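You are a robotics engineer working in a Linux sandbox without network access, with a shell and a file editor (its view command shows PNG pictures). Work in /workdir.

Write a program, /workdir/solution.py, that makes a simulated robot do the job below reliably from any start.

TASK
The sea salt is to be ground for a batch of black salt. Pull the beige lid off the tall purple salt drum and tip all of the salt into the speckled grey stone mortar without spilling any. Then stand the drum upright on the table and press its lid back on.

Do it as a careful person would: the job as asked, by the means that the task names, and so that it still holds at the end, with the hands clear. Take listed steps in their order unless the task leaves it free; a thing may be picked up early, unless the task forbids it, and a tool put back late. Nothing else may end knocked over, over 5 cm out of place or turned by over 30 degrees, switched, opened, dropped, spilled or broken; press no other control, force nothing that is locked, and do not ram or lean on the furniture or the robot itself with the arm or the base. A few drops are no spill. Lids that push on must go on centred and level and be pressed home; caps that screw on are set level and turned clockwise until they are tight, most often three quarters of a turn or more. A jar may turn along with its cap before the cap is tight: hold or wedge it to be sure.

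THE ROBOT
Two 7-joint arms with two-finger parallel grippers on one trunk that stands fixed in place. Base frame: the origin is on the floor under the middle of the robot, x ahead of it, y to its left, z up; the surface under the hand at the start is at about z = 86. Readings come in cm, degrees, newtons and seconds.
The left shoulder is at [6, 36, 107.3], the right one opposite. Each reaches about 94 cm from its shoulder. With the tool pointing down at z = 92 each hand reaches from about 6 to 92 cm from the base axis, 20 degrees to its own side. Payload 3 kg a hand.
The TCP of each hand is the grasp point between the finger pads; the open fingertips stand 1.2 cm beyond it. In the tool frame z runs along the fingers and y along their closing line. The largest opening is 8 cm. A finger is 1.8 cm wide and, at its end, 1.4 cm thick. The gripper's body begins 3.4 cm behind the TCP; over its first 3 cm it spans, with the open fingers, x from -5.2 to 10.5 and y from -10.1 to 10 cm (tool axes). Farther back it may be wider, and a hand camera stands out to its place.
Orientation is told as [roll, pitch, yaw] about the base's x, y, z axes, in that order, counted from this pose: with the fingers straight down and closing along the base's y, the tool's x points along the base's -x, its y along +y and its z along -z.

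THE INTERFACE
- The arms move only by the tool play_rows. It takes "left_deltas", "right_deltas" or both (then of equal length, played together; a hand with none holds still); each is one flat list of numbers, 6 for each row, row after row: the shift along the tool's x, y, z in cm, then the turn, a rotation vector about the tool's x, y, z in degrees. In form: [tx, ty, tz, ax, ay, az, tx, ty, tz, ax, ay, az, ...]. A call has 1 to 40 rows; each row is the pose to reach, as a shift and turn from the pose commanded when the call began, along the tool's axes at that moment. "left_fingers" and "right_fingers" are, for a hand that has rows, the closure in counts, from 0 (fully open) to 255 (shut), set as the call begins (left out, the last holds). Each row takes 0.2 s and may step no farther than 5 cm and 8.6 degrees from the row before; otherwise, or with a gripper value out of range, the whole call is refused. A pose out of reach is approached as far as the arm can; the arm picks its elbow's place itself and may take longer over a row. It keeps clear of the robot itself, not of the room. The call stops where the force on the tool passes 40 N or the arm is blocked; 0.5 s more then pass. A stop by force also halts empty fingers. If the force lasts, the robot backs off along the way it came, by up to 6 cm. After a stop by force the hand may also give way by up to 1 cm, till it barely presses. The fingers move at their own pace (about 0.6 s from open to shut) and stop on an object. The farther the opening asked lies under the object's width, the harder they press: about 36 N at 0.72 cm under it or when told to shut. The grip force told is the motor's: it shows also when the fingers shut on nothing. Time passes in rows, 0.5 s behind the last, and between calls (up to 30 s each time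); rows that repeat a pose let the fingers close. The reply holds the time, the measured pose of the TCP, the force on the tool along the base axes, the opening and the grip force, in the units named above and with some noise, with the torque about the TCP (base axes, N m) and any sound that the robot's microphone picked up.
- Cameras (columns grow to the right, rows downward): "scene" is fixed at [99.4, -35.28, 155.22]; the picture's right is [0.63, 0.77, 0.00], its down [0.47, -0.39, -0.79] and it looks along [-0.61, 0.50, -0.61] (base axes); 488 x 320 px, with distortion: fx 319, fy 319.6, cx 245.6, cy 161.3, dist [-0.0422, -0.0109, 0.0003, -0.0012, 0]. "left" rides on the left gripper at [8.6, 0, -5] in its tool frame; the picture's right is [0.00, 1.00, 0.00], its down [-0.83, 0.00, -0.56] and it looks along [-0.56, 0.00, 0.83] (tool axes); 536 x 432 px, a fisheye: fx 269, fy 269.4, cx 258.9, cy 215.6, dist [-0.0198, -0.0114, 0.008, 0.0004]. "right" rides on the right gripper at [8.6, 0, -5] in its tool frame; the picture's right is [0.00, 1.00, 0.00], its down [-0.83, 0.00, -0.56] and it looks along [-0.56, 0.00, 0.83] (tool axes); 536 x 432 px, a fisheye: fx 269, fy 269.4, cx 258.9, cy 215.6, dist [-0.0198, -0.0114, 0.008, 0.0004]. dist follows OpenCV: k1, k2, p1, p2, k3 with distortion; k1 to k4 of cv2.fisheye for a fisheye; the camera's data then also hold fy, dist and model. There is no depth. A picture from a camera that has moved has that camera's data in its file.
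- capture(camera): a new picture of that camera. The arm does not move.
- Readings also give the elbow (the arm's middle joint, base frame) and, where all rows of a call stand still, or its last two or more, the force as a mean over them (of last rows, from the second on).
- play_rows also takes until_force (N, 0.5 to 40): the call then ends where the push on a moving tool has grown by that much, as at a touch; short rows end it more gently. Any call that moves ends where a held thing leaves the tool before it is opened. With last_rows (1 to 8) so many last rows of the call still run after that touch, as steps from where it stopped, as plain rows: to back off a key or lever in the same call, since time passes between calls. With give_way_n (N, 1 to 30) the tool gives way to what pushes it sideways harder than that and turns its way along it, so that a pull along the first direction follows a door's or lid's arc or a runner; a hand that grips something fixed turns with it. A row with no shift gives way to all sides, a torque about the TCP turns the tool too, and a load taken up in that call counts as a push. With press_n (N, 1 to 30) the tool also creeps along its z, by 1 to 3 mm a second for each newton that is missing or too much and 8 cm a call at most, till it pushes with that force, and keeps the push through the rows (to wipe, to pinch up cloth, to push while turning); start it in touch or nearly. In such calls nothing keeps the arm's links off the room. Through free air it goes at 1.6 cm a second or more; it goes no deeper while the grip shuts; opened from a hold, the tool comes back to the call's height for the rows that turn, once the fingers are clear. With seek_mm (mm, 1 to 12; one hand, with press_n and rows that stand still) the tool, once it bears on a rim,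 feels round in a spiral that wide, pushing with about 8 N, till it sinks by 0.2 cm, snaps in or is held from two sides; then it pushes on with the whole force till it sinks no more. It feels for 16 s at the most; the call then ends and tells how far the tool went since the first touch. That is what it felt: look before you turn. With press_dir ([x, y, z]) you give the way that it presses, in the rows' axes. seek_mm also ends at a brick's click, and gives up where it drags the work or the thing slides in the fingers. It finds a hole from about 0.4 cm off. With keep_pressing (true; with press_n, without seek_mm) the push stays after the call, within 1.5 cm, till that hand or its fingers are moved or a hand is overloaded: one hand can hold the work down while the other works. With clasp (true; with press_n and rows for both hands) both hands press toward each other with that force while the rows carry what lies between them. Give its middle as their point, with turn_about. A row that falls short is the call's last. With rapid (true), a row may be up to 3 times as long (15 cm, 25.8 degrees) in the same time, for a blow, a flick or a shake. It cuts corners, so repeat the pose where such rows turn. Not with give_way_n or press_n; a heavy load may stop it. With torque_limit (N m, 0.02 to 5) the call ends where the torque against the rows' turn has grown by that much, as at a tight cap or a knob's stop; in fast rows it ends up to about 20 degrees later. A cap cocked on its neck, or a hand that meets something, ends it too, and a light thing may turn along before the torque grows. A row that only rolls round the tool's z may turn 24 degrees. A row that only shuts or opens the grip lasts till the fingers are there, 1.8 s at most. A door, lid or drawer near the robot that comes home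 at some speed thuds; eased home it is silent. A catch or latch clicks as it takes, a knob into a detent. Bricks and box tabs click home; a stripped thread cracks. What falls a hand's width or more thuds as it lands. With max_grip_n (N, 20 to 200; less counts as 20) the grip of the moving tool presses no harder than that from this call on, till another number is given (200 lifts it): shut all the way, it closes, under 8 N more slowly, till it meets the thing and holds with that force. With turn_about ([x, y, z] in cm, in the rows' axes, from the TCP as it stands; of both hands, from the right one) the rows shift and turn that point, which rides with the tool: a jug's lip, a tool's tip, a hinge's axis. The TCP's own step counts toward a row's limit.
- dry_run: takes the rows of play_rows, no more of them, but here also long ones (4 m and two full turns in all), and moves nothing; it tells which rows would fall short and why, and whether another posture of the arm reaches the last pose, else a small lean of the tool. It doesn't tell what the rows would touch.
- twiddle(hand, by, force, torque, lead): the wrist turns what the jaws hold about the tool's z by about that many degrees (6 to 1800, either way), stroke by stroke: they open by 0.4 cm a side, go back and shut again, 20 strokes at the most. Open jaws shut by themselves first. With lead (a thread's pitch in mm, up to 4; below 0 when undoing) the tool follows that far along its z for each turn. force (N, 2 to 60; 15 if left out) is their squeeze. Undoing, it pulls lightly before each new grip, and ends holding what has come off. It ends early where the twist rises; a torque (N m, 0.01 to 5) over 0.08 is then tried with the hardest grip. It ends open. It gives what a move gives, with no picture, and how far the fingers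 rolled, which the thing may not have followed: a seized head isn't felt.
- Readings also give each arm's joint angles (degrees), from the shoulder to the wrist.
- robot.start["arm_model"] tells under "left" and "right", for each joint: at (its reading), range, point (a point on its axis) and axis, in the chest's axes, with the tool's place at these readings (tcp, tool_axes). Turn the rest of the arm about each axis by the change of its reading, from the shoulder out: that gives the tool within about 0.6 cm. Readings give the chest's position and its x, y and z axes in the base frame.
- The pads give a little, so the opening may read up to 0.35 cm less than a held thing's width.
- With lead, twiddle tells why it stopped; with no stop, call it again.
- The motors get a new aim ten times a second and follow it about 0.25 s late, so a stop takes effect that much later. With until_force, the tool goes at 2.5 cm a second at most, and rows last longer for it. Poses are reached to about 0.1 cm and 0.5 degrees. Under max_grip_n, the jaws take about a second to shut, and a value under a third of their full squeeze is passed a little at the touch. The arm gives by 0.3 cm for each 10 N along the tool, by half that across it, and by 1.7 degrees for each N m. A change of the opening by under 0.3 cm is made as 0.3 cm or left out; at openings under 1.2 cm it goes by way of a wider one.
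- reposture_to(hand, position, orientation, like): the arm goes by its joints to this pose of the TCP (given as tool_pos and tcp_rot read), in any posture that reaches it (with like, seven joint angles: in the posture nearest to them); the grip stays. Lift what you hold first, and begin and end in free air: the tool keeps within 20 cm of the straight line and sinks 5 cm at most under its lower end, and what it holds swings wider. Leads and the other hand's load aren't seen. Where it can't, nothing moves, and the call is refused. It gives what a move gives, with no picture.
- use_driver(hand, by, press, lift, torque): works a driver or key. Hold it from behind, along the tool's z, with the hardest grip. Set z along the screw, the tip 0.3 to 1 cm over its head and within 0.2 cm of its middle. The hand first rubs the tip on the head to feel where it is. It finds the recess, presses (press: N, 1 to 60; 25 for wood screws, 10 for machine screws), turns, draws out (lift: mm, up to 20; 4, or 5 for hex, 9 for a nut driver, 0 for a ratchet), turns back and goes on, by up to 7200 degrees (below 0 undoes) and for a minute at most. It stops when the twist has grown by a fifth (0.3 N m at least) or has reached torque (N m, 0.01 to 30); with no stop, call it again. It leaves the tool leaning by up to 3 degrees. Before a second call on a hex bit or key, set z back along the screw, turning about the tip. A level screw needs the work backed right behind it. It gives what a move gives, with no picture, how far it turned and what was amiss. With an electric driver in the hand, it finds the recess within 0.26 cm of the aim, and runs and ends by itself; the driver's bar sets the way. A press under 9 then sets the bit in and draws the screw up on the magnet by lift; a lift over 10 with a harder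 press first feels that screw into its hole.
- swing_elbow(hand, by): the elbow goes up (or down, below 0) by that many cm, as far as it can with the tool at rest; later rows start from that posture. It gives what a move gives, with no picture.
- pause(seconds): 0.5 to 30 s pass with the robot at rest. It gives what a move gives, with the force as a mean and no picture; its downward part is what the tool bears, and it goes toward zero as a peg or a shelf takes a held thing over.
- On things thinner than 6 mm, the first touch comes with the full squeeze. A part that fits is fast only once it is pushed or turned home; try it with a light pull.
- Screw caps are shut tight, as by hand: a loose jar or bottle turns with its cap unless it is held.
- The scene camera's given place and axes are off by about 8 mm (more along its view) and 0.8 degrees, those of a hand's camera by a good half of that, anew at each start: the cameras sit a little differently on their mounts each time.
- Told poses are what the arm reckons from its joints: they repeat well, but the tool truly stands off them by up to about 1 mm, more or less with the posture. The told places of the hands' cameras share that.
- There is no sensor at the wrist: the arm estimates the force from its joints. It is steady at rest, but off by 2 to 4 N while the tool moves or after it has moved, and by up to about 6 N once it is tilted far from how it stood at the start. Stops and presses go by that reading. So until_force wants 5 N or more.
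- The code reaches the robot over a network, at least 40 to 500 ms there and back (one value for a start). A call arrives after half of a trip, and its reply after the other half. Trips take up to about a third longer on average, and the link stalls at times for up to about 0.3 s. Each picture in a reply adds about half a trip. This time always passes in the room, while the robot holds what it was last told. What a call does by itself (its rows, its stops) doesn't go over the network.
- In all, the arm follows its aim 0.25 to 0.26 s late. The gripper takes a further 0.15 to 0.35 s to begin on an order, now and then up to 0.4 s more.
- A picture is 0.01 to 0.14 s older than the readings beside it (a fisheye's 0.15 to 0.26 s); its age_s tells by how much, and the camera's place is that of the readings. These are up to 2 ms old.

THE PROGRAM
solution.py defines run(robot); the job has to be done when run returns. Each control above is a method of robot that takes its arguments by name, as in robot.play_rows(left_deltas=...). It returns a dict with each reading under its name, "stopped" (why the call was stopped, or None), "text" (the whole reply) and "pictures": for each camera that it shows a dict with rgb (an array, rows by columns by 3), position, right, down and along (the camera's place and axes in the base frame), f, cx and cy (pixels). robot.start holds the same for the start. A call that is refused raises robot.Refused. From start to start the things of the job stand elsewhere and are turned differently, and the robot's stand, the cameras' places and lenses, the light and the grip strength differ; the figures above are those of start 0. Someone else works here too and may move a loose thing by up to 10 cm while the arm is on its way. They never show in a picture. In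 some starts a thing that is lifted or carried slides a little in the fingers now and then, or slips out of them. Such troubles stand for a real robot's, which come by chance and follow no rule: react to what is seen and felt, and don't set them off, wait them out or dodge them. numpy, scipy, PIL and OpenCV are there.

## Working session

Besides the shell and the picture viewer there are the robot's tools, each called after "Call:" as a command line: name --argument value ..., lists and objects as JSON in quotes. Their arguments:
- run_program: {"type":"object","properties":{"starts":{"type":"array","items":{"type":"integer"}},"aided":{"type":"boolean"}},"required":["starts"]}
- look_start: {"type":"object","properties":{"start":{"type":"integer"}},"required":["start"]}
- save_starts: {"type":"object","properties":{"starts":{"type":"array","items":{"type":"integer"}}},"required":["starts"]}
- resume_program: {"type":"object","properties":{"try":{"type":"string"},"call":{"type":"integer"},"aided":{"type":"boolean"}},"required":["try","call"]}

Start 0 reads:
t: 0.0
left_tool_pos: [53.55, 33.68, 127.48]
left_tcp_rot: [0.0, 0.0, 0.0]
left_contact_force: [0.0, 0.0, 0.0]
left_ft_torque: [0.0, 0.0, 0.0]
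left_finger_gap: 8.02
left_grasp_force: 0.1
left_joint angles: [2.0, -14.0, 0.6, 104.0, 0.2, 89.9, 2.6]
left_elbow: [6.39, 35.91, 140.01]
right_tool_pos: [55.7, -12.77, 126.85]
right_tcp_rot: [0.0, 0.0, 0.0]
right_contact_force: [0.0, 0.0, 0.0]
right_ft_torque: [0.0, 0.0, 0.0]
right_finger_gap: 8.02
right_grasp_force: 0.0
right_joint angles: [19.5, -0.9, 5.5, 90.5, 0.1, 90.4, 25.0]
right_elbow: [13.0, -32.69, 139.0]
chest position: [0.0, 0.0, 107.3]
chest axes: [[1.0, -0.0002, 0.0], [0.0002, 1.0, 0.0], [0.0, 0.0, 1.0]]
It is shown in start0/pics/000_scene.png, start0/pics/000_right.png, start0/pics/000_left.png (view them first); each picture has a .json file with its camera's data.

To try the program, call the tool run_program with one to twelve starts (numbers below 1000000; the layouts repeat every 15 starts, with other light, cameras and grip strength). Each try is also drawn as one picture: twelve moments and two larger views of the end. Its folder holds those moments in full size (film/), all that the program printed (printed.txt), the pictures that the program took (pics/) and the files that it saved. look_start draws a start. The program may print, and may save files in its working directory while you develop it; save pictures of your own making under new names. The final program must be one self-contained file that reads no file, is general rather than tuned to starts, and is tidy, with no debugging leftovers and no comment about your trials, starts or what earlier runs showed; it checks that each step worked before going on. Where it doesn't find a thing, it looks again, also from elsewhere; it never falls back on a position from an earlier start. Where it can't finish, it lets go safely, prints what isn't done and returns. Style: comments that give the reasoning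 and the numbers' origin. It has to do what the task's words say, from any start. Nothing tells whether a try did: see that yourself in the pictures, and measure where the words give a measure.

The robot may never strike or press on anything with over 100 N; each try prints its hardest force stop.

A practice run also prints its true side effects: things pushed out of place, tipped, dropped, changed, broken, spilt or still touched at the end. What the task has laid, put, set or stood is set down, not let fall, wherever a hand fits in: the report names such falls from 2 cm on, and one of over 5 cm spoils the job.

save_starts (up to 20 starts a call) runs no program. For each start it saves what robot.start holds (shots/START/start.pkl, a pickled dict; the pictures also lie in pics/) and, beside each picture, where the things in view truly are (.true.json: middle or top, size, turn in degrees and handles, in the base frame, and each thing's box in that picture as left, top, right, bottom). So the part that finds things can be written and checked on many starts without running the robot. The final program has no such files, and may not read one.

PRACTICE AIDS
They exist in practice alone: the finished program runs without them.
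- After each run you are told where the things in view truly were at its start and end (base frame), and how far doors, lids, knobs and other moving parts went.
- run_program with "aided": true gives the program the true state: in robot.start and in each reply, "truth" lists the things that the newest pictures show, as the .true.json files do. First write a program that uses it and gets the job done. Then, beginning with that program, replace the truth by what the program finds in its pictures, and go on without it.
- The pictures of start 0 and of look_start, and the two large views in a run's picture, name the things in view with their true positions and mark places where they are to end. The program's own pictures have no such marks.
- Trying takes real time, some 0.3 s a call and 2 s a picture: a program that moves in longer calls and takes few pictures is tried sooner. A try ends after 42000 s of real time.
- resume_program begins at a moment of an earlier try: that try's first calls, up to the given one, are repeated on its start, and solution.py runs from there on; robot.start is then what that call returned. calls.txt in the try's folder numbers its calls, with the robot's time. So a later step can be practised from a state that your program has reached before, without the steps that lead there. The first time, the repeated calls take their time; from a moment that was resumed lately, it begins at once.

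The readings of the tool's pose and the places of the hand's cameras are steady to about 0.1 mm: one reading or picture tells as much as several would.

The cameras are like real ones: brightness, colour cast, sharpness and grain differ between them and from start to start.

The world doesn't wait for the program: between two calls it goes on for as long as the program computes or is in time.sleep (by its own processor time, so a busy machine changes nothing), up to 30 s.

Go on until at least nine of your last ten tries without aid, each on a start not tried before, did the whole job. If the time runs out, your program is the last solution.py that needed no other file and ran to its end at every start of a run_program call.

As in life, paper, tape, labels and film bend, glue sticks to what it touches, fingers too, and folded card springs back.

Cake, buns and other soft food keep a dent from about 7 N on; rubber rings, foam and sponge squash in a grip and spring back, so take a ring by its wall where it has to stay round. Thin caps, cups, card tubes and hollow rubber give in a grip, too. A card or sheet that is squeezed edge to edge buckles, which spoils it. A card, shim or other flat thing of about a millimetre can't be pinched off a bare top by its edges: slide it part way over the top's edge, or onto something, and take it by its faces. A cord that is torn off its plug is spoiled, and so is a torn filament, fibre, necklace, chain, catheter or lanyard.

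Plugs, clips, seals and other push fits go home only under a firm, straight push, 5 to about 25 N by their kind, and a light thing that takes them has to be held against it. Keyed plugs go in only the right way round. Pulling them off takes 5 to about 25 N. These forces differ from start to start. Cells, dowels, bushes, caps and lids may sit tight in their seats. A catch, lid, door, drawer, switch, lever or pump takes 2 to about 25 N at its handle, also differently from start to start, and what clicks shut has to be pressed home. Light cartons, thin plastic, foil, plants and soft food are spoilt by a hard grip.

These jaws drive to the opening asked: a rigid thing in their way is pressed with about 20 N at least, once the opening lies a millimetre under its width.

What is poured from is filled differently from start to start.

```bash
cd /workdir; ls -laR . | head -50; cat start0/pics/*.json; nproc; free -g
```

```text
.:
total 16
drwxr-xr-x  4 agent agent 4096 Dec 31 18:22 .
drwxr-xr-x 22 root  root  4096 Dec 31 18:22 ..
drwxr-xr-x  2 agent agent 4096 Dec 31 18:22 pics
drwxr-xr-x  3 agent agent 4096 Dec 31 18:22 start0

./pics:
total 8
drwxr-xr-x 2 agent agent 4096 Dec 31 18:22 .
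drwxr-xr-x 4 agent agent 4096 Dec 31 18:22 ..

./start0:
total 12
drwxr-xr-x 3 agent agent 4096 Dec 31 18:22 .
drwxr-xr-x 4 agent agent 4096 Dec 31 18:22 ..
drwxr-xr-x 2 agent agent 4096 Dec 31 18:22 pics

./start0/pics:
total 928
drwxr-xr-x 2 agent agent   4096 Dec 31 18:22 .
drwxr-xr-x 3 agent agent   4096 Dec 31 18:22 ..
-rw-r--r-- 1 agent agent    265 Jan  1  1970 000_left.json
-rw-r--r-- 1 agent agent 317830 Jan  1  1970 000_left.png
-rw-r--r-- 1 agent agent    271 Jan  1  1970 000_right.json
-rw-r--r-- 1 agent agent 350310 Jan  1  1970 000_right.png
-rw-r--r-- 1 agent agent    274 Jan  1  1970 000_scene.json
-rw-r--r-- 1 agent agent 256518 Jan  1  1970 000_scene.png
{"position": [44.91, 33.64, 132.51], "right": [-0.0, 1.0, 0.0001], "down": [0.8265, -0.0001, 0.563], "along": [0.563, 0.0001, -0.8265], "f": 269.0, "cx": 258.9, "cy": 215.6, "fy": 269.4, "dist": [-0.0198, -0.0114, 0.008, 0.0004], "model": "fisheye", "age_s": 0.189}{"position": [47.12, -12.8, 131.87], "right": [0.0007, 1.0, -0.0001], "down": [0.8266, -0.0005, 0.5628], "along": [0.5628, -0.0005, -0.8266], "f": 269.0, "cx": 258.9, "cy": 215.6, "fy": 269.4, "dist": [-0.0198, -0.0114, 0.008, 0.0004], "model": "fisheye", "age_s": 0.212}{"position": [99.4, -35.28, 155.22], "right": [0.6328, 0.7744, 0.0], "down": [0.4727, -0.3863, -0.7921], "along": [-0.6133, 0.5012, -0.6104], "f": 319.0, "cx": 245.6, "cy": 161.3, "fy": 319.6, "dist": [-0.0422, -0.0109, 0.0003, -0.0012, 0], "model": "radial", "age_s": 0.09}2
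               total        used        free      shared  buff/cache   available
Mem:               3           0           3           0           0           3
Swap:              0           0           0
```

View /workdir/start0/pics/000_scene.png

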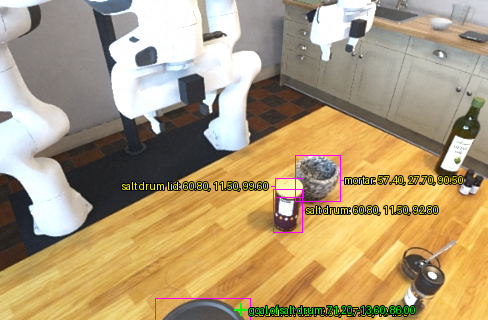

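View /workdir/start0/pics/000_right.png

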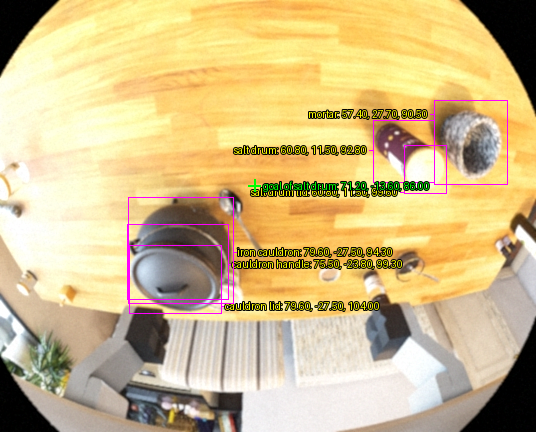

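View /workdir/start0/pics/000_left.png

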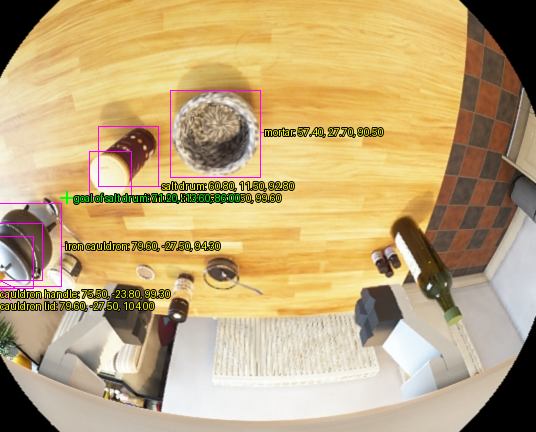

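Call:
save_starts --starts '[0,1,2,3,4,5,6,7,8,9,10,11,12,13,14]'

```text
shots/0: start.pkl, pics/000_scene.true.json, pics/000_right.true.json, pics/000_left.true.json
shots/1: start.pkl, pics/000_scene.true.json, pics/000_right.true.json, pics/000_left.true.json
shots/2: start.pkl, pics/000_scene.true.json, pics/000_right.true.json, pics/000_left.true.json
shots/3: start.pkl, pics/000_scene.true.json, pics/000_right.true.json, pics/000_left.true.json
shots/4: start.pkl, pics/000_scene.true.json, pics/000_right.true.json, pics/000_left.true.json
shots/5: start.pkl, pics/000_scene.true.json, pics/000_right.true.json, pics/000_left.true.json
shots/6: start.pkl, pics/000_scene.true.json, pics/000_right.true.json, pics/000_left.true.json
shots/7: start.pkl, pics/000_scene.true.json, pics/000_right.true.json, pics/000_left.true.json
shots/8: start.pkl, pics/000_scene.true.json, pics/000_right.true.json, pics/000_left.true.json
shots/9: start.pkl, pics/000_scene.true.json, pics/000_right.true.json, pics/000_left.true.json
shots/10: start.pkl, pics/000_scene.true.json, pics/000_right.true.json, pics/000_left.true.json
shots/11: start.pkl, pics/000_scene.true.json, pics/000_right.true.json, pics/000_left.true.json
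shots/12: start.pkl, pics/000_scene.true.json, pics/000_right.true.json, pics/000_left.true.json
shots/13: start.pkl, pics/000_scene.true.json, pics/000_right.true.json, pics/000_left.true.json
shots/14: start.pkl, pics/000_scene.true.json, pics/000_right.true.json, pics/000_left.true.json
```

```bash
cd /workdir; ls -R shots | head -40; cat shots/0/pics/*.true.json; python3 -c "
import pickle
d=pickle.load(open('shots/0/start.pkl','rb'))
for k,v in d.items():
    if k!='pictures': print(k,':',v)
for k,v in d['pictures'].items(): print(k,{a:b for a,b in v.items() if a!='rgb'})
"; python3 -c "import cv2,scipy,numpy;print(cv2.__version__,scipy.__version__,numpy.__version__)"; pip list 2>/dev/null
```

```text
shots:
0
1
10
11
12
13
14
2
3
4
5
6
7
8
9

shots/0:
pics
start.pkl

shots/0/pics:
000_left.json
000_left.png
000_left.true.json
000_right.json
000_right.png
000_right.true.json
000_scene.json
000_scene.png
000_scene.true.json

shots/1:
pics
start.pkl

shots/1/pics:
000_left.json
000_left.png
000_left.true.json
{"time_s": 0.0, "things": [{"name": "salt drum", "centre": [60.8, 11.5, 92.8], "size": [6.6, 6.6, 13.6], "yaw": -99.0, "tilt": 0, "foot_top_z": [86.0, 99.6], "box": [98, 126, 158, 186]}, {"name": "mortar", "centre": [57.4, 27.7, 90.5], "size": [13.0, 12.7, 9.0], "yaw": -119.0, "tilt": 0, "foot_top_z": [86.0, 95.0], "box": [170, 90, 260, 177]}, {"name": "oak table", "top": [71.2, -13.6, 86.0], "size": [174.0, 84.0], "yaw": -89.0}, {"name": "cauldron handle", "centre": [75.5, -23.8, 99.3], "handles": [[73.1, -21.6, 98.5]], "moves": "turns", "axis": [0.67, 0.74, 0.0], "pivot": [79.6, -27.5, 100.6], "now": -0.0, "shut_open": [0.0, 207.0], "box": [-12, 223, 42, 280]}, {"name": "salt drum lid", "centre": [60.8, 11.5, 99.6], "size": [7.1, 6.9, 0.7], "yaw": -99.0, "tilt":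 0, "foot_top_z": [99.2, 99.9], "box": [89, 151, 131, 196]}, {"name": "cauldron lid", "centre": [79.6, -27.5, 104.0], "size": [15.6, 15.6, 4.0], "yaw": -78.0, "tilt": 0, "foot_top_z": [102.1, 106.0], "handles": [[79.6, -27.5, 105.5]], "box": [-12, 236, 33, 288]}, {"name": "iron cauldron", "centre": [79.6, -27.5, 94.3], "size": [19.3, 18.0, 16.6], "yaw": -132.0, "tilt": 0, "foot_top_z": [86.0, 102.6], "box": [-12, 203, 61, 286]}]}{"time_s": 0.0, "things": [{"name": "salt drum", "centre": [60.8, 11.5, 92.8], "size": [6.6, 6.6, 13.6], "yaw": -99.0, "tilt": 0, "foot_top_z": [86.0, 99.6], "box": [373, 120, 434, 182]}, {"name": "mortar", "centre": [57.4, 27.7, 90.5], "size": [13.0, 12.7, 9.0], "yaw": -119.0, "tilt": 0, "foot_top_z": [86.0, 95.0], "box": [434, 100, 507, 184]}, {"name": "oak table", "top": [71.2, -13.6, 86.0], "size": [174.0, 84.0], "yaw": -89.0}, {"name": "cauldron handle", "centre": [75.5, -23.8, 99.3], "handles": [[73.1, -21.6, 98.5]], "moves": "turns", "axis": [0.67, 0.74, 0.0], "pivot": [79.6, -27.5, 100.6], "now": -0.0, "shut_open": [0.0, 207.0], "box": [127, 224, 228, 299]}, {"name": "salt drum lid", "centre": [60.8, 11.5, 99.6], "size": [7.1, 6.9, 0.7], "yaw": -99.0, "tilt": 0, "foot_top_z": [99.2, 99.9], "box": [404, 145, 446, 193]}, {"name": "cauldron lid", "centre": [79.6, -27.5, 104.0], "size": [15.6, 15.6, 4.0], "yaw": -78.0, "tilt": 0, "foot_top_z": [102.1, 106.0], "handles": [[79.6, -27.5, 105.5]], "box": [129, 245, 221, 313]}, {"name": "iron cauldron", "centre": [79.6, -27.5, 94.3], "size": [19.3, 18.0, 16.6], "yaw": -132.0, "tilt": 0, "foot_top_z": [86.0, 102.6], "box": [128, 197, 233, 303]}]}{"time_s": 0.0, "things": [{"name": "salt drum", "centre": [60.8, 11.5, 92.8], "size": [6.6, 6.6, 13.6], "yaw": -99.0, "tilt": 0, "foot_top_z": [86.0, 99.6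], "box": [273, 189, 302, 232]}, {"name": "mortar", "centre": [57.4, 27.7, 90.5], "size": [13.0, 12.7, 9.0], "yaw": -119.0, "tilt": 0, "foot_top_z": [86.0, 95.0], "box": [295, 155, 340, 201]}, {"name": "oak table", "top": [71.2, -13.6, 86.0], "size": [174.0, 84.0], "yaw": -89.0}, {"name": "cauldron handle", "centre": [75.5, -23.8, 99.3], "handles": [[73.1, -21.6, 98.5]], "moves": "turns", "axis": [0.67, 0.74, 0.0], "pivot": [79.6, -27.5, 100.6], "now": -0.0, "shut_open": [0.0, 207.0]}, {"name": "salt drum lid", "centre": [60.8, 11.5, 99.6], "size": [7.1, 6.9, 0.7], "yaw": -99.0, "tilt": 0, "foot_top_z": [99.2, 99.9], "box": [275, 178, 303, 197]}, {"name": "cauldron lid", "centre": [79.6, -27.5, 104.0], "size": [15.6, 15.6, 4.0], "yaw": -78.0, "tilt": 0, "foot_top_z": [102.1, 106.0], "handles": [[79.6, -27.5, 105.5]], "box": [155, 298, 250, 330]}, {"name": "iron cauldron", "centre": [79.6, -27.5, 94.3], "size": [19.3, 18.0, 16.6], "yaw": -132.0, "tilt": 0, "foot_top_z": [86.0, 102.6]}]}stopped : None
text : t: 0.0
left_tool_pos: [53.55, 33.68, 127.48]
left_tcp_rot: [0.0, 0.0, 0.0]
left_contact_force: [0.0, 0.0, 0.0]
left_ft_torque: [0.0, 0.0, 0.0]
left_finger_gap: 8.02
left_grasp_force: 0.1
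left_joint angles: [2.0, -14.0, 0.6, 104.0, 0.2, 89.9, 2.6]
left_elbow: [6.39, 35.91, 140.01]
right_tool_pos: [55.7, -12.77, 126.85]
right_tcp_rot: [0.0, 0.0, 0.0]
right_contact_force: [0.0, 0.0, 0.0]
right_ft_torque: [0.0, 0.0, 0.0]
right_finger_gap: 8.02
right_grasp_force: 0.0
right_joint angles: [19.5, -0.9, 5.5, 90.5, 0.1, 90.4, 25.0]
right_elbow: [13.0, -32.69, 139.0]
chest position: [0.0, 0.0, 107.3]
chest axes: [[1.0, -0.0002, 0.0], [0.0002, 1.0, 0.0], [0.0, 0.0, 1.0]]
t : 0.0
left_tool_pos : [53.55, 33.68, 127.48]
left_tcp_rot : [0.0, 0.0, 0.0]
left_contact_force : [0.0, 0.0, 0.0]
left_ft_torque : [0.0, 0.0, 0.0]
left_finger_gap : 8.02
left_grasp_force : 0.1
left_joint angles : [2.0, -14.0, 0.6, 104.0, 0.2, 89.9, 2.6]
left_elbow : [6.39, 35.91, 140.01]
right_tool_pos : [55.7, -12.77, 126.85]
right_tcp_rot : [0.0, 0.0, 0.0]
right_contact_force : [0.0, 0.0, 0.0]
right_ft_torque : [0.0, 0.0, 0.0]
right_finger_gap : 8.02
right_grasp_force : 0.0
right_joint angles : [19.5, -0.9, 5.5, 90.5, 0.1, 90.4, 25.0]
right_elbow : [13.0, -32.69, 139.0]
chest position : [0.0, 0.0, 107.3]
chest axes : [[1.0, -0.0002, 0.0], [0.0002, 1.0, 0.0], [0.0, 0.0, 1.0]]
arm_model : {'left': {'at': [2.04, -14.0, 0.62, 104.05, 0.15, 89.92, 2.65], 'range': [[-164.0, 164.0], [-99.0, 99.0], [-164.0, 164.0], [6.0, 174.0], [-164.0, 164.0], [-33.0, 179.0], [-209.0, 119.0]], 'point': [[6.0, 36.0, 0.0], [6.0, 36.0, 0.0], [-1.64, 36.27, 30.66], [6.36, 35.9, 32.66], [44.72, 34.11, 40.87], [44.72, 34.11, 40.87], [53.52, 33.7, 30.18]], 'axis': [[0.0, 0.0, -1.0], [0.0355, 0.9994, 0.0], [0.2417, -0.0086, -0.9703], [0.046, 0.9989, 0.0026], [-0.9989, 0.046, 0.0009], [0.046, 0.9989, -0.0001], [-0.0004, 0.0001, 1.0]], 'slides': [False, False, False, False, False, False, False], 'tcp': [53.52, 33.7, 20.18], 'tool_axes':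 [[-1.0, -0.0002, -0.0004], [-0.0002, 1.0, -0.0001], [0.0004, -0.0001, -1.0]]}, 'right': {'at': [19.47, -0.93, 5.53, 90.5, 0.08, 90.42, 25.01], 'range': [[-164.0, 164.0], [-99.0, 99.0], [-164.0, 164.0], [6.0, 174.0], [-164.0, 164.0], [-33.0, 179.0], [-209.0, 119.0]], 'point': [[6.0, -36.0, 0.0], [6.0, -36.0, 0.0], [5.52, -36.17, 31.6], [12.99, -32.68, 31.73], [47.73, -16.47, 40.26], [47.73, -16.47, 40.26], [55.71, -12.75, 29.56]], 'axis': [[0.0, 0.0, 1.0], [-0.3334, 0.9428, 0.0], [-0.0152, -0.0054, 0.9999], [-0.4226, 0.9063, -0.0016], [0.9063, 0.4226, 0.0073], [-0.4227, 0.9063, -0.0001], [0.0, -0.0001, -1.0]], 'slides': [False, False, False, False, False, False, False], 'tcp': [55.71, -12.75, 19.56], 'tool_axes': [[-1.0, 0.0001, 0.0], [0.0001, 1.0, -0.0001], [0.0, -0.0001, -1.0]]}}
scene {'position': array([ 99.4 , -35.28, 155.22]), 'right': array([0.6328, 0.7744, 0.    ]), 'down': array([ 0.4727, -0.3863, -0.7921]), 'along': array([-0.6133,  0.5012, -0.6104]), 'f': 319.0, 'cx': 245.6, 'cy': 161.3, 'fy': 319.6, 'dist': array([-0.0422, -0.0109,  0.0003, -0.0012,  0.    ]), 'model': 'radial', 'age_s': 0.09}
right {'position': array([ 47.12, -12.8 , 131.87]), 'right': array([ 7.e-04,  1.e+00, -1.e-04]), 'down': array([ 8.266e-01, -5.000e-04,  5.628e-01]), 'along': array([ 5.628e-01, -5.000e-04, -8.266e-01]), 'f': 269.0, 'cx': 258.9, 'cy': 215.6, 'fy': 269.4, 'dist': array([-0.0198, -0.0114,  0.008 ,  0.0004]), 'model': 'fisheye', 'age_s': 0.212}
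left {'position': array([ 44.91,  33.64, 132.51]), 'right': array([-0.e+00,  1.e+00,  1.e-04]), 'down': array([ 8.265e-01, -1.000e-04,  5.630e-01]), 'along': array([ 5.630e-01,  1.000e-04, -8.265e-01]), 'f': 269.0, 'cx': 258.9, 'cy': 215.6, 'fy': 269.4, 'dist': array([-0.0198, -0.0114,  0.008 ,  0.0004]), 'model': 'fisheye', 'age_s': 0.189}
4.12.0 1.16.1 2.3.5
```

```bash
cd /workdir; cat > ov.py <<'E'
import pickle,json,numpy as np,cv2,glob
for s in range(15):
    d=pickle.load(open(f'shots/{s}/start.pkl','rb'))
    th={}
    for c in ['scene','left','right']:
        for t in json.load(open(f'shots/{s}/pics/000_{c}.true.json'))['things']: th[t['name']]=t
    print(s,'L',d['left_tool_pos'],d['left_tcp_rot'],'R',d['right_tool_pos'],d['right_tcp_rot'],'chest',d['chest position'],'scene',d['pictures']['scene']['position'],[ (c,p['rgb'].shape,p['f']) for c,p in d['pictures'].items()])
    for n,t in th.items():
        print('    ',n,t.get('centre',t.get('top')),t.get('size'),t.get('yaw'),t.get('foot_top_z'))
for c in ['scene','left','right']:
    ims=[cv2.resize(cv2.imread(f'shots/{s}/pics/000_{c}.png'),(488,320) if c=='scene' else (480,387)) for s in range(15)]
    ims.append(ims[0]*0)
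    cv2.imwrite(f'ov_{c}.png',np.vstack([np.hstack(ims[i*4:i*4+4]) for i in range(4)]))
E
python3 ov.py
```

```text
0 L [53.55, 33.68, 127.48] [0.0, 0.0, 0.0] R [55.7, -12.77, 126.85] [0.0, 0.0, 0.0] chest [0.0, 0.0, 107.3] scene [ 99.4  -35.28 155.22] [('scene', (320, 488, 3), 319.0), ('right', (432, 536, 3), 269.0), ('left', (432, 536, 3), 269.0)]
     salt drum [60.8, 11.5, 92.8] [6.6, 6.6, 13.6] -99.0 [86.0, 99.6]
     mortar [57.4, 27.7, 90.5] [13.0, 12.7, 9.0] -119.0 [86.0, 95.0]
     oak table [71.2, -13.6, 86.0] [174.0, 84.0] -89.0 None
     cauldron handle [75.5, -23.8, 99.3] None None None
     salt drum lid [60.8, 11.5, 99.6] [7.1, 6.9, 0.7] -99.0 [99.2, 99.9]
     cauldron lid [79.6, -27.5, 104.0] [15.6, 15.6, 4.0] -78.0 [102.1, 106.0]
     iron cauldron [79.6, -27.5, 94.3] [19.3, 18.0, 16.6] -132.0 [86.0, 102.6]
1 L [57.78, 30.99, 131.57] [-0.1, 0.0, 0.0] R [45.77, -16.02, 129.17] [0.0, 0.0, 0.1] chest [0.0, -0.0, 107.28] scene [108.74  26.44 159.6 ] [('scene', (320, 488, 3), 359.4), ('right', (432, 536, 3), 269.0), ('left', (432, 536, 3), 269.0)]
     salt drum [69.3, 22.1, 92.8] [6.6, 6.6, 13.6] 171.0 [86.0, 99.6]
     mortar [60.3, -0.4, 90.5] [13.0, 12.7, 9.0] 174.0 [86.0, 95.0]
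     oak table [71.2, -8.6, 86.0] [174.0, 84.0] -89.0 None
     salt drum lid [69.3, 22.1, 99.6] [7.1, 6.9, 0.7] 171.0 [99.2, 99.9]
     cauldron handle [75.5, -18.8, 99.3] None None None
     cauldron lid [79.6, -22.5, 104.0] [15.6, 15.6, 4.0] -78.0 [102.1, 106.0]
2 L [56.56, 25.9, 128.27] [0.0, 0.0, 0.0] R [58.72, -25.27, 123.33] [0.0, 0.0, -0.1] chest [0.01, 0.02, 107.32] scene [ 92.04  44.32 165.5 ] [('scene', (320, 488, 3), 369.7), ('right', (432, 536, 3), 269.0), ('left', (432, 536, 3), 269.0)]
     salt drum [59.6, -4.2, 92.8] [6.6, 6.6, 13.6] 75.0 [86.0, 99.6]
     mortar [71.7, 19.6, 90.5] [13.0, 12.7, 9.0] 140.0 [86.0, 95.0]
     oak table [71.2, -8.6, 86.0] [174.0, 84.0] -89.0 None
     cauldron lid [79.6, -22.5, 104.0] [15.6, 15.6, 4.0] -78.0 [102.1, 106.0]
     cauldron handle [75.5, -18.8, 99.3] None None None
     salt drum lid [59.6, -4.2, 99.6] [7.1, 6.9, 0.7] 75.0 [99.2, 99.9]
     iron cauldron [79.6, -22.5, 94.3] [19.3, 18.0, 16.6] -132.0 [86.0, 102.6]
     tablespoon [80.3, -11.3, 86.9] [19.9, 4.2, 1.8] -158.0 [86.0, 87.8]
3 L [54.76, 27.48, 130.33] [0.0, 0.0, 0.1] R [61.77, -27.49, 129.68] [0.0, 0.0, 0.0] chest [0.01, 0.01, 107.3] scene [ 87.46  43.29 165.53] [('scene', (320, 488, 3), 410.0), ('right', (432, 536, 3), 269.0), ('left', (432, 536, 3), 269.0)]
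     salt drum [71.8, 0.1, 92.8] [6.6, 6.6, 13.6] 82.0 [86.0, 99.6]
     mortar [44.0, 6.3, 90.5] [13.0, 12.7, 9.0] 0.0 [86.0, 95.0]
     oak table [71.2, -8.6, 86.0] [174.0, 84.0] -89.0 None
     cauldron lid [79.6, -22.5, 104.0] [15.6, 15.6, 4.0] -78.0 [102.1, 106.0]
     cauldron handle [75.5, -18.8, 99.3] None None None
     iron cauldron [79.6, -22.5, 94.3] [19.3, 18.0, 16.6] -132.0 [86.0, 102.6]
     salt drum lid [71.8, 0.1, 99.6] [7.1, 6.9, 0.7] 82.0 [99.2, 99.9]
4 L [51.92, 26.75, 130.9] [0.0, 0.0, 0.0] R [58.62, -17.71, 129.49] [0.0, 0.0, 0.0] chest [0.0, -0.0, 107.3] scene [ 85.2  -47.75 168.19] [('scene', (320, 488, 3), 349.9), ('right', (432, 536, 3), 269.0), ('left', (432, 536, 3), 269.0)]
     salt drum [95.1, 9.8, 92.8] [6.6, 6.6, 13.6] 117.0 [86.0, 99.6]
     mortar [81.3, 34.8, 90.5] [13.0, 12.7, 9.0] 42.0 [86.0, 95.0]
     oak table [81.2, -8.6, 86.0] [174.0, 84.0] -89.0 None
     cauldron handle [85.5, -18.8, 99.3] None None None
     cauldron lid [89.6, -22.5, 104.0] [15.6, 15.6, 4.0] -78.0 [102.1, 106.0]
5 L [48.58, 27.73, 130.36] [0.0, 0.0, 0.0] R [52.11, -11.34, 130.69] [0.0, 0.0, 0.0] chest [-0.01, 0.0, 107.29] scene [ 80.43  60.47 169.04] [('scene', (320, 488, 3), 353.3), ('right', (432, 536, 3), 269.0), ('left', (432, 536, 3), 269.0)]
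     salt drum [85.7, 4.4, 92.8] [6.6, 6.6, 13.6] -87.0 [86.0, 99.6]
     mortar [60.3, 24.8, 90.5] [13.0, 12.7, 9.0] -140.0 [86.0, 95.0]
     oak table [76.2, -3.6, 86.0] [174.0, 84.0] -89.0 None
     cauldron handle [80.5, -13.8, 99.3] None None None
     cauldron lid [84.6, -17.5, 104.0] [15.6, 15.6, 4.0] -78.0 [102.1, 106.0]
6 L [46.04, 15.33, 129.31] [0.0, 0.0, 0.0] R [54.29, -25.68, 125.14] [0.0, 0.0, -0.1] chest [0.0, -0.01, 107.32] scene [ 94.61 -41.54 165.34] [('scene', (320, 488, 3), 364.4), ('right', (432, 536, 3), 269.0), ('left', (432, 536, 3), 269.0)]
     salt drum [69.2, -3.6, 92.8] [6.6, 6.6, 13.6] 112.0 [86.0, 99.6]
     mortar [69.5, 18.7, 90.5] [13.0, 12.7, 9.0] -121.0 [86.0, 95.0]
     oak table [76.2, -8.6, 86.0] [174.0, 84.0] -89.0 None
     salt drum lid [69.2, -3.6, 99.6] [7.1, 6.9, 0.7] 112.0 [99.2, 99.9]
     cauldron handle [80.5, -18.8, 99.3] None None None
     cauldron lid [84.6, -22.5, 104.0] [15.6, 15.6, 4.0] -78.0 [102.1, 106.0]
     iron cauldron [84.6, -22.5, 94.3] [19.3, 18.0, 16.6] -132.0 [86.0, 102.6]
7 L [59.65, 24.98, 122.56] [0.1, 0.0, 0.0] R [57.53, -20.57, 126.93] [0.0, 0.0, 0.0] chest [0.01, 0.01, 107.31] scene [118.12 -60.25 184.73] [('scene', (320, 488, 3), 410.0), ('right', (432, 536, 3), 269.0), ('left', (432, 536, 3), 269.0)]
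     salt drum [86.5, 9.7, 92.8] [6.6, 6.6, 13.6] 159.0 [86.0, 99.6]
     mortar [69.0, 9.8, 90.5] [13.0, 12.7, 9.0] 179.0 [86.0, 95.0]
     oak table [76.2, -8.6, 86.0] [174.0, 84.0] -89.0 None
     cauldron handle [80.5, -18.8, 99.3] None None None
     cauldron lid [84.6, -22.5, 104.0] [15.6, 15.6, 4.0] -78.0 [102.1, 106.0]
     salt drum lid [86.5, 9.7, 99.6] [7.1, 6.9, 0.7] 159.0 [99.2, 99.9]
     iron cauldron [84.6, -22.5, 94.3] [19.3, 18.0, 16.6] -132.0 [86.0, 102.6]
8 L [44.52, 30.44, 132.83] [0.0, 0.0, -0.1] R [62.37, -24.98, 123.85] [0.0, 0.0, -0.1] chest [0.0, -0.0, 107.28] scene [ 54.65  72.93 151.61] [('scene', (320, 488, 3), 406.5), ('right', (432, 536, 3), 269.0), ('left', (432, 536, 3), 269.0)]
     salt drum [72.9, 6.7, 92.8] [6.6, 6.6, 13.6] 61.0 [86.0, 99.6]
     mortar [56.4, 22.9, 90.5] [13.0, 12.7, 9.0] -94.0 [86.0, 95.0]
     oak table [81.2, -3.6, 86.0] [174.0, 84.0] -89.0 None
     cauldron lid [89.6, -17.5, 104.0] [15.6, 15.6, 4.0] -78.0 [102.1, 106.0]
     cauldron handle [85.5, -13.8, 99.3] None None None
     iron cauldron [89.6, -17.5, 94.3] [19.3, 18.0, 16.6] -132.0 [86.0, 102.6]
     salt drum lid [72.9, 6.7, 99.6] [7.1, 6.9, 0.7] 61.0 [99.2, 99.9]
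9 L [51.65, 38.18, 128.62] [0.0, 0.0, 0.0] R [47.19, -11.38, 129.18] [-0.1, 0.0, -0.1] chest [0.0, 0.0, 107.31] scene [135.79  20.3  151.71] [('scene', (320, 488, 3), 377.3), ('right', (432, 536, 3), 269.0), ('left', (432, 536, 3), 269.0)]
     salt drum [66.7, 11.0, 92.8] [6.6, 6.6, 13.6] -172.0 [86.0, 99.6]
     mortar [78.3, 39.2, 90.5] [13.0, 12.7, 9.0] -33.0 [86.0, 95.0]
     oak table [81.2, -8.6, 86.0] [174.0, 84.0] -89.0 None
     salt drum lid [66.7, 11.0, 99.6] [7.1, 6.9, 0.7] -172.0 [99.2, 99.9]
10 L [52.81, 19.2, 124.36] [0.0, 0.0, 0.0] R [50.84, -29.85, 124.5] [0.0, 0.1, 0.0] chest [0.01, 0.0, 107.3] scene [106.14  67.68 187.29] [('scene', (320, 488, 3), 410.0), ('right', (432, 536, 3), 269.0), ('left', (432, 536, 3), 269.0)]
     salt drum [62.9, -10.5, 92.8] [6.6, 6.6, 13.6] 31.0 [86.0, 99.6]
     mortar [71.7, 17.7, 90.5] [13.0, 12.7, 9.0] -41.0 [86.0, 95.0]
     oak table [76.2, -8.6, 86.0] [174.0, 84.0] -89.0 None
     salt drum lid [62.9, -10.5, 99.6] [7.1, 6.9, 0.7] 31.0 [99.2, 99.9]
     cauldron handle [80.5, -18.8, 99.3] None None None
     cauldron lid [84.6, -22.5, 104.0] [15.6, 15.6, 4.0] -78.0 [102.1, 106.0]
11 L [51.23, 31.24, 123.29] [0.0, 0.0, 0.0] R [59.7, -18.25, 125.57] [0.0, 0.0, -0.1] chest [0.01, -0.01, 107.31] scene [147.66  16.84 187.18] [('scene', (320, 488, 3), 410.0), ('right', (432, 536, 3), 269.0), ('left', (432, 536, 3), 269.0)]
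     salt drum [86.9, 17.1, 92.8] [6.6, 6.6, 13.6] 12.0 [86.0, 99.6]
     mortar [59.2, 23.5, 90.5] [13.0, 12.7, 9.0] 48.0 [86.0, 95.0]
     oak table [71.2, -8.6, 86.0] [174.0, 84.0] -89.0 None
     cauldron lid [79.6, -22.5, 104.0] [15.6, 15.6, 4.0] -78.0 [102.1, 106.0]
     cauldron handle [75.5, -18.8, 99.3] None None None
     iron cauldron [79.6, -22.5, 94.3] [19.3, 18.0, 16.6] -132.0 [86.0, 102.6]
     tablespoon [80.3, -11.3, 86.9] [19.9, 4.2, 1.8] -158.0 [86.0, 87.8]
12 L [51.66, 22.28, 129.68] [0.0, 0.0, 0.0] R [60.63, -27.64, 125.61] [0.0, -0.1, 0.1] chest [0.0, -0.01, 107.31] scene [104.94  17.33 175.44] [('scene', (320, 488, 3), 325.2), ('right', (432, 536, 3), 269.0), ('left', (432, 536, 3), 269.0)]
     salt drum [83.7, 2.4, 92.8] [6.6, 6.6, 13.6] 72.0 [86.0, 99.6]
     mortar [52.2, 12.7, 90.5] [13.0, 12.7, 9.0] 120.0 [86.0, 95.0]
     oak table [71.2, -13.6, 86.0] [174.0, 84.0] -89.0 None
     cauldron lid [79.6, -27.5, 104.0] [15.6, 15.6, 4.0] -78.0 [102.1, 106.0]
     cauldron handle [75.5, -23.8, 99.3] None None None
     iron cauldron [79.6, -27.5, 94.3] [19.3, 18.0, 16.6] -132.0 [86.0, 102.6]
     tablespoon [80.3, -16.3, 86.9] [19.9, 4.2, 1.8] -158.0 [86.0, 87.8]
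13 L [52.96, 30.58, 132.47] [0.0, 0.1, 0.0] R [47.37, -10.46, 123.6] [0.0, 0.0, 0.0] chest [-0.01, -0.0, 107.31] scene [ 78.4  -51.17 159.63] [('scene', (320, 488, 3), 349.1), ('right', (432, 536, 3), 269.0), ('left', (432, 536, 3), 269.0)]
     salt drum [88.4, 15.8, 92.8] [6.6, 6.6, 13.6] 157.0 [86.0, 99.6]
     mortar [61.0, 21.0, 90.5] [13.0, 12.7, 9.0] 77.0 [86.0, 95.0]
     oak table [76.2, -8.6, 86.0] [174.0, 84.0] -89.0 None
     cauldron handle [80.5, -18.8, 99.3] None None None
     cauldron lid [84.6, -22.5, 104.0] [15.6, 15.6, 4.0] -78.0 [102.1, 106.0]
14 L [51.8, 24.62, 132.39] [0.0, 0.0, -0.1] R [45.23, -17.54, 130.62] [0.0, 0.0, 0.0] chest [-0.01, -0.0, 107.28] scene [ 97.15 -50.26 201.6 ] [('scene', (320, 488, 3), 410.0), ('right', (432, 536, 3), 269.0), ('left', (432, 536, 3), 269.0)]
     salt drum [63.4, -1.3, 92.8] [6.6, 6.6, 13.6] -29.0 [86.0, 99.6]
     mortar [67.1, 33.6, 90.5] [13.0, 12.7, 9.0] -28.0 [86.0, 95.0]
     oak table [76.2, -8.6, 86.0] [174.0, 84.0] -89.0 None
     salt drum lid [63.4, -1.3, 99.6] [7.1, 6.9, 0.7] -29.0 [99.2, 99.9]
```

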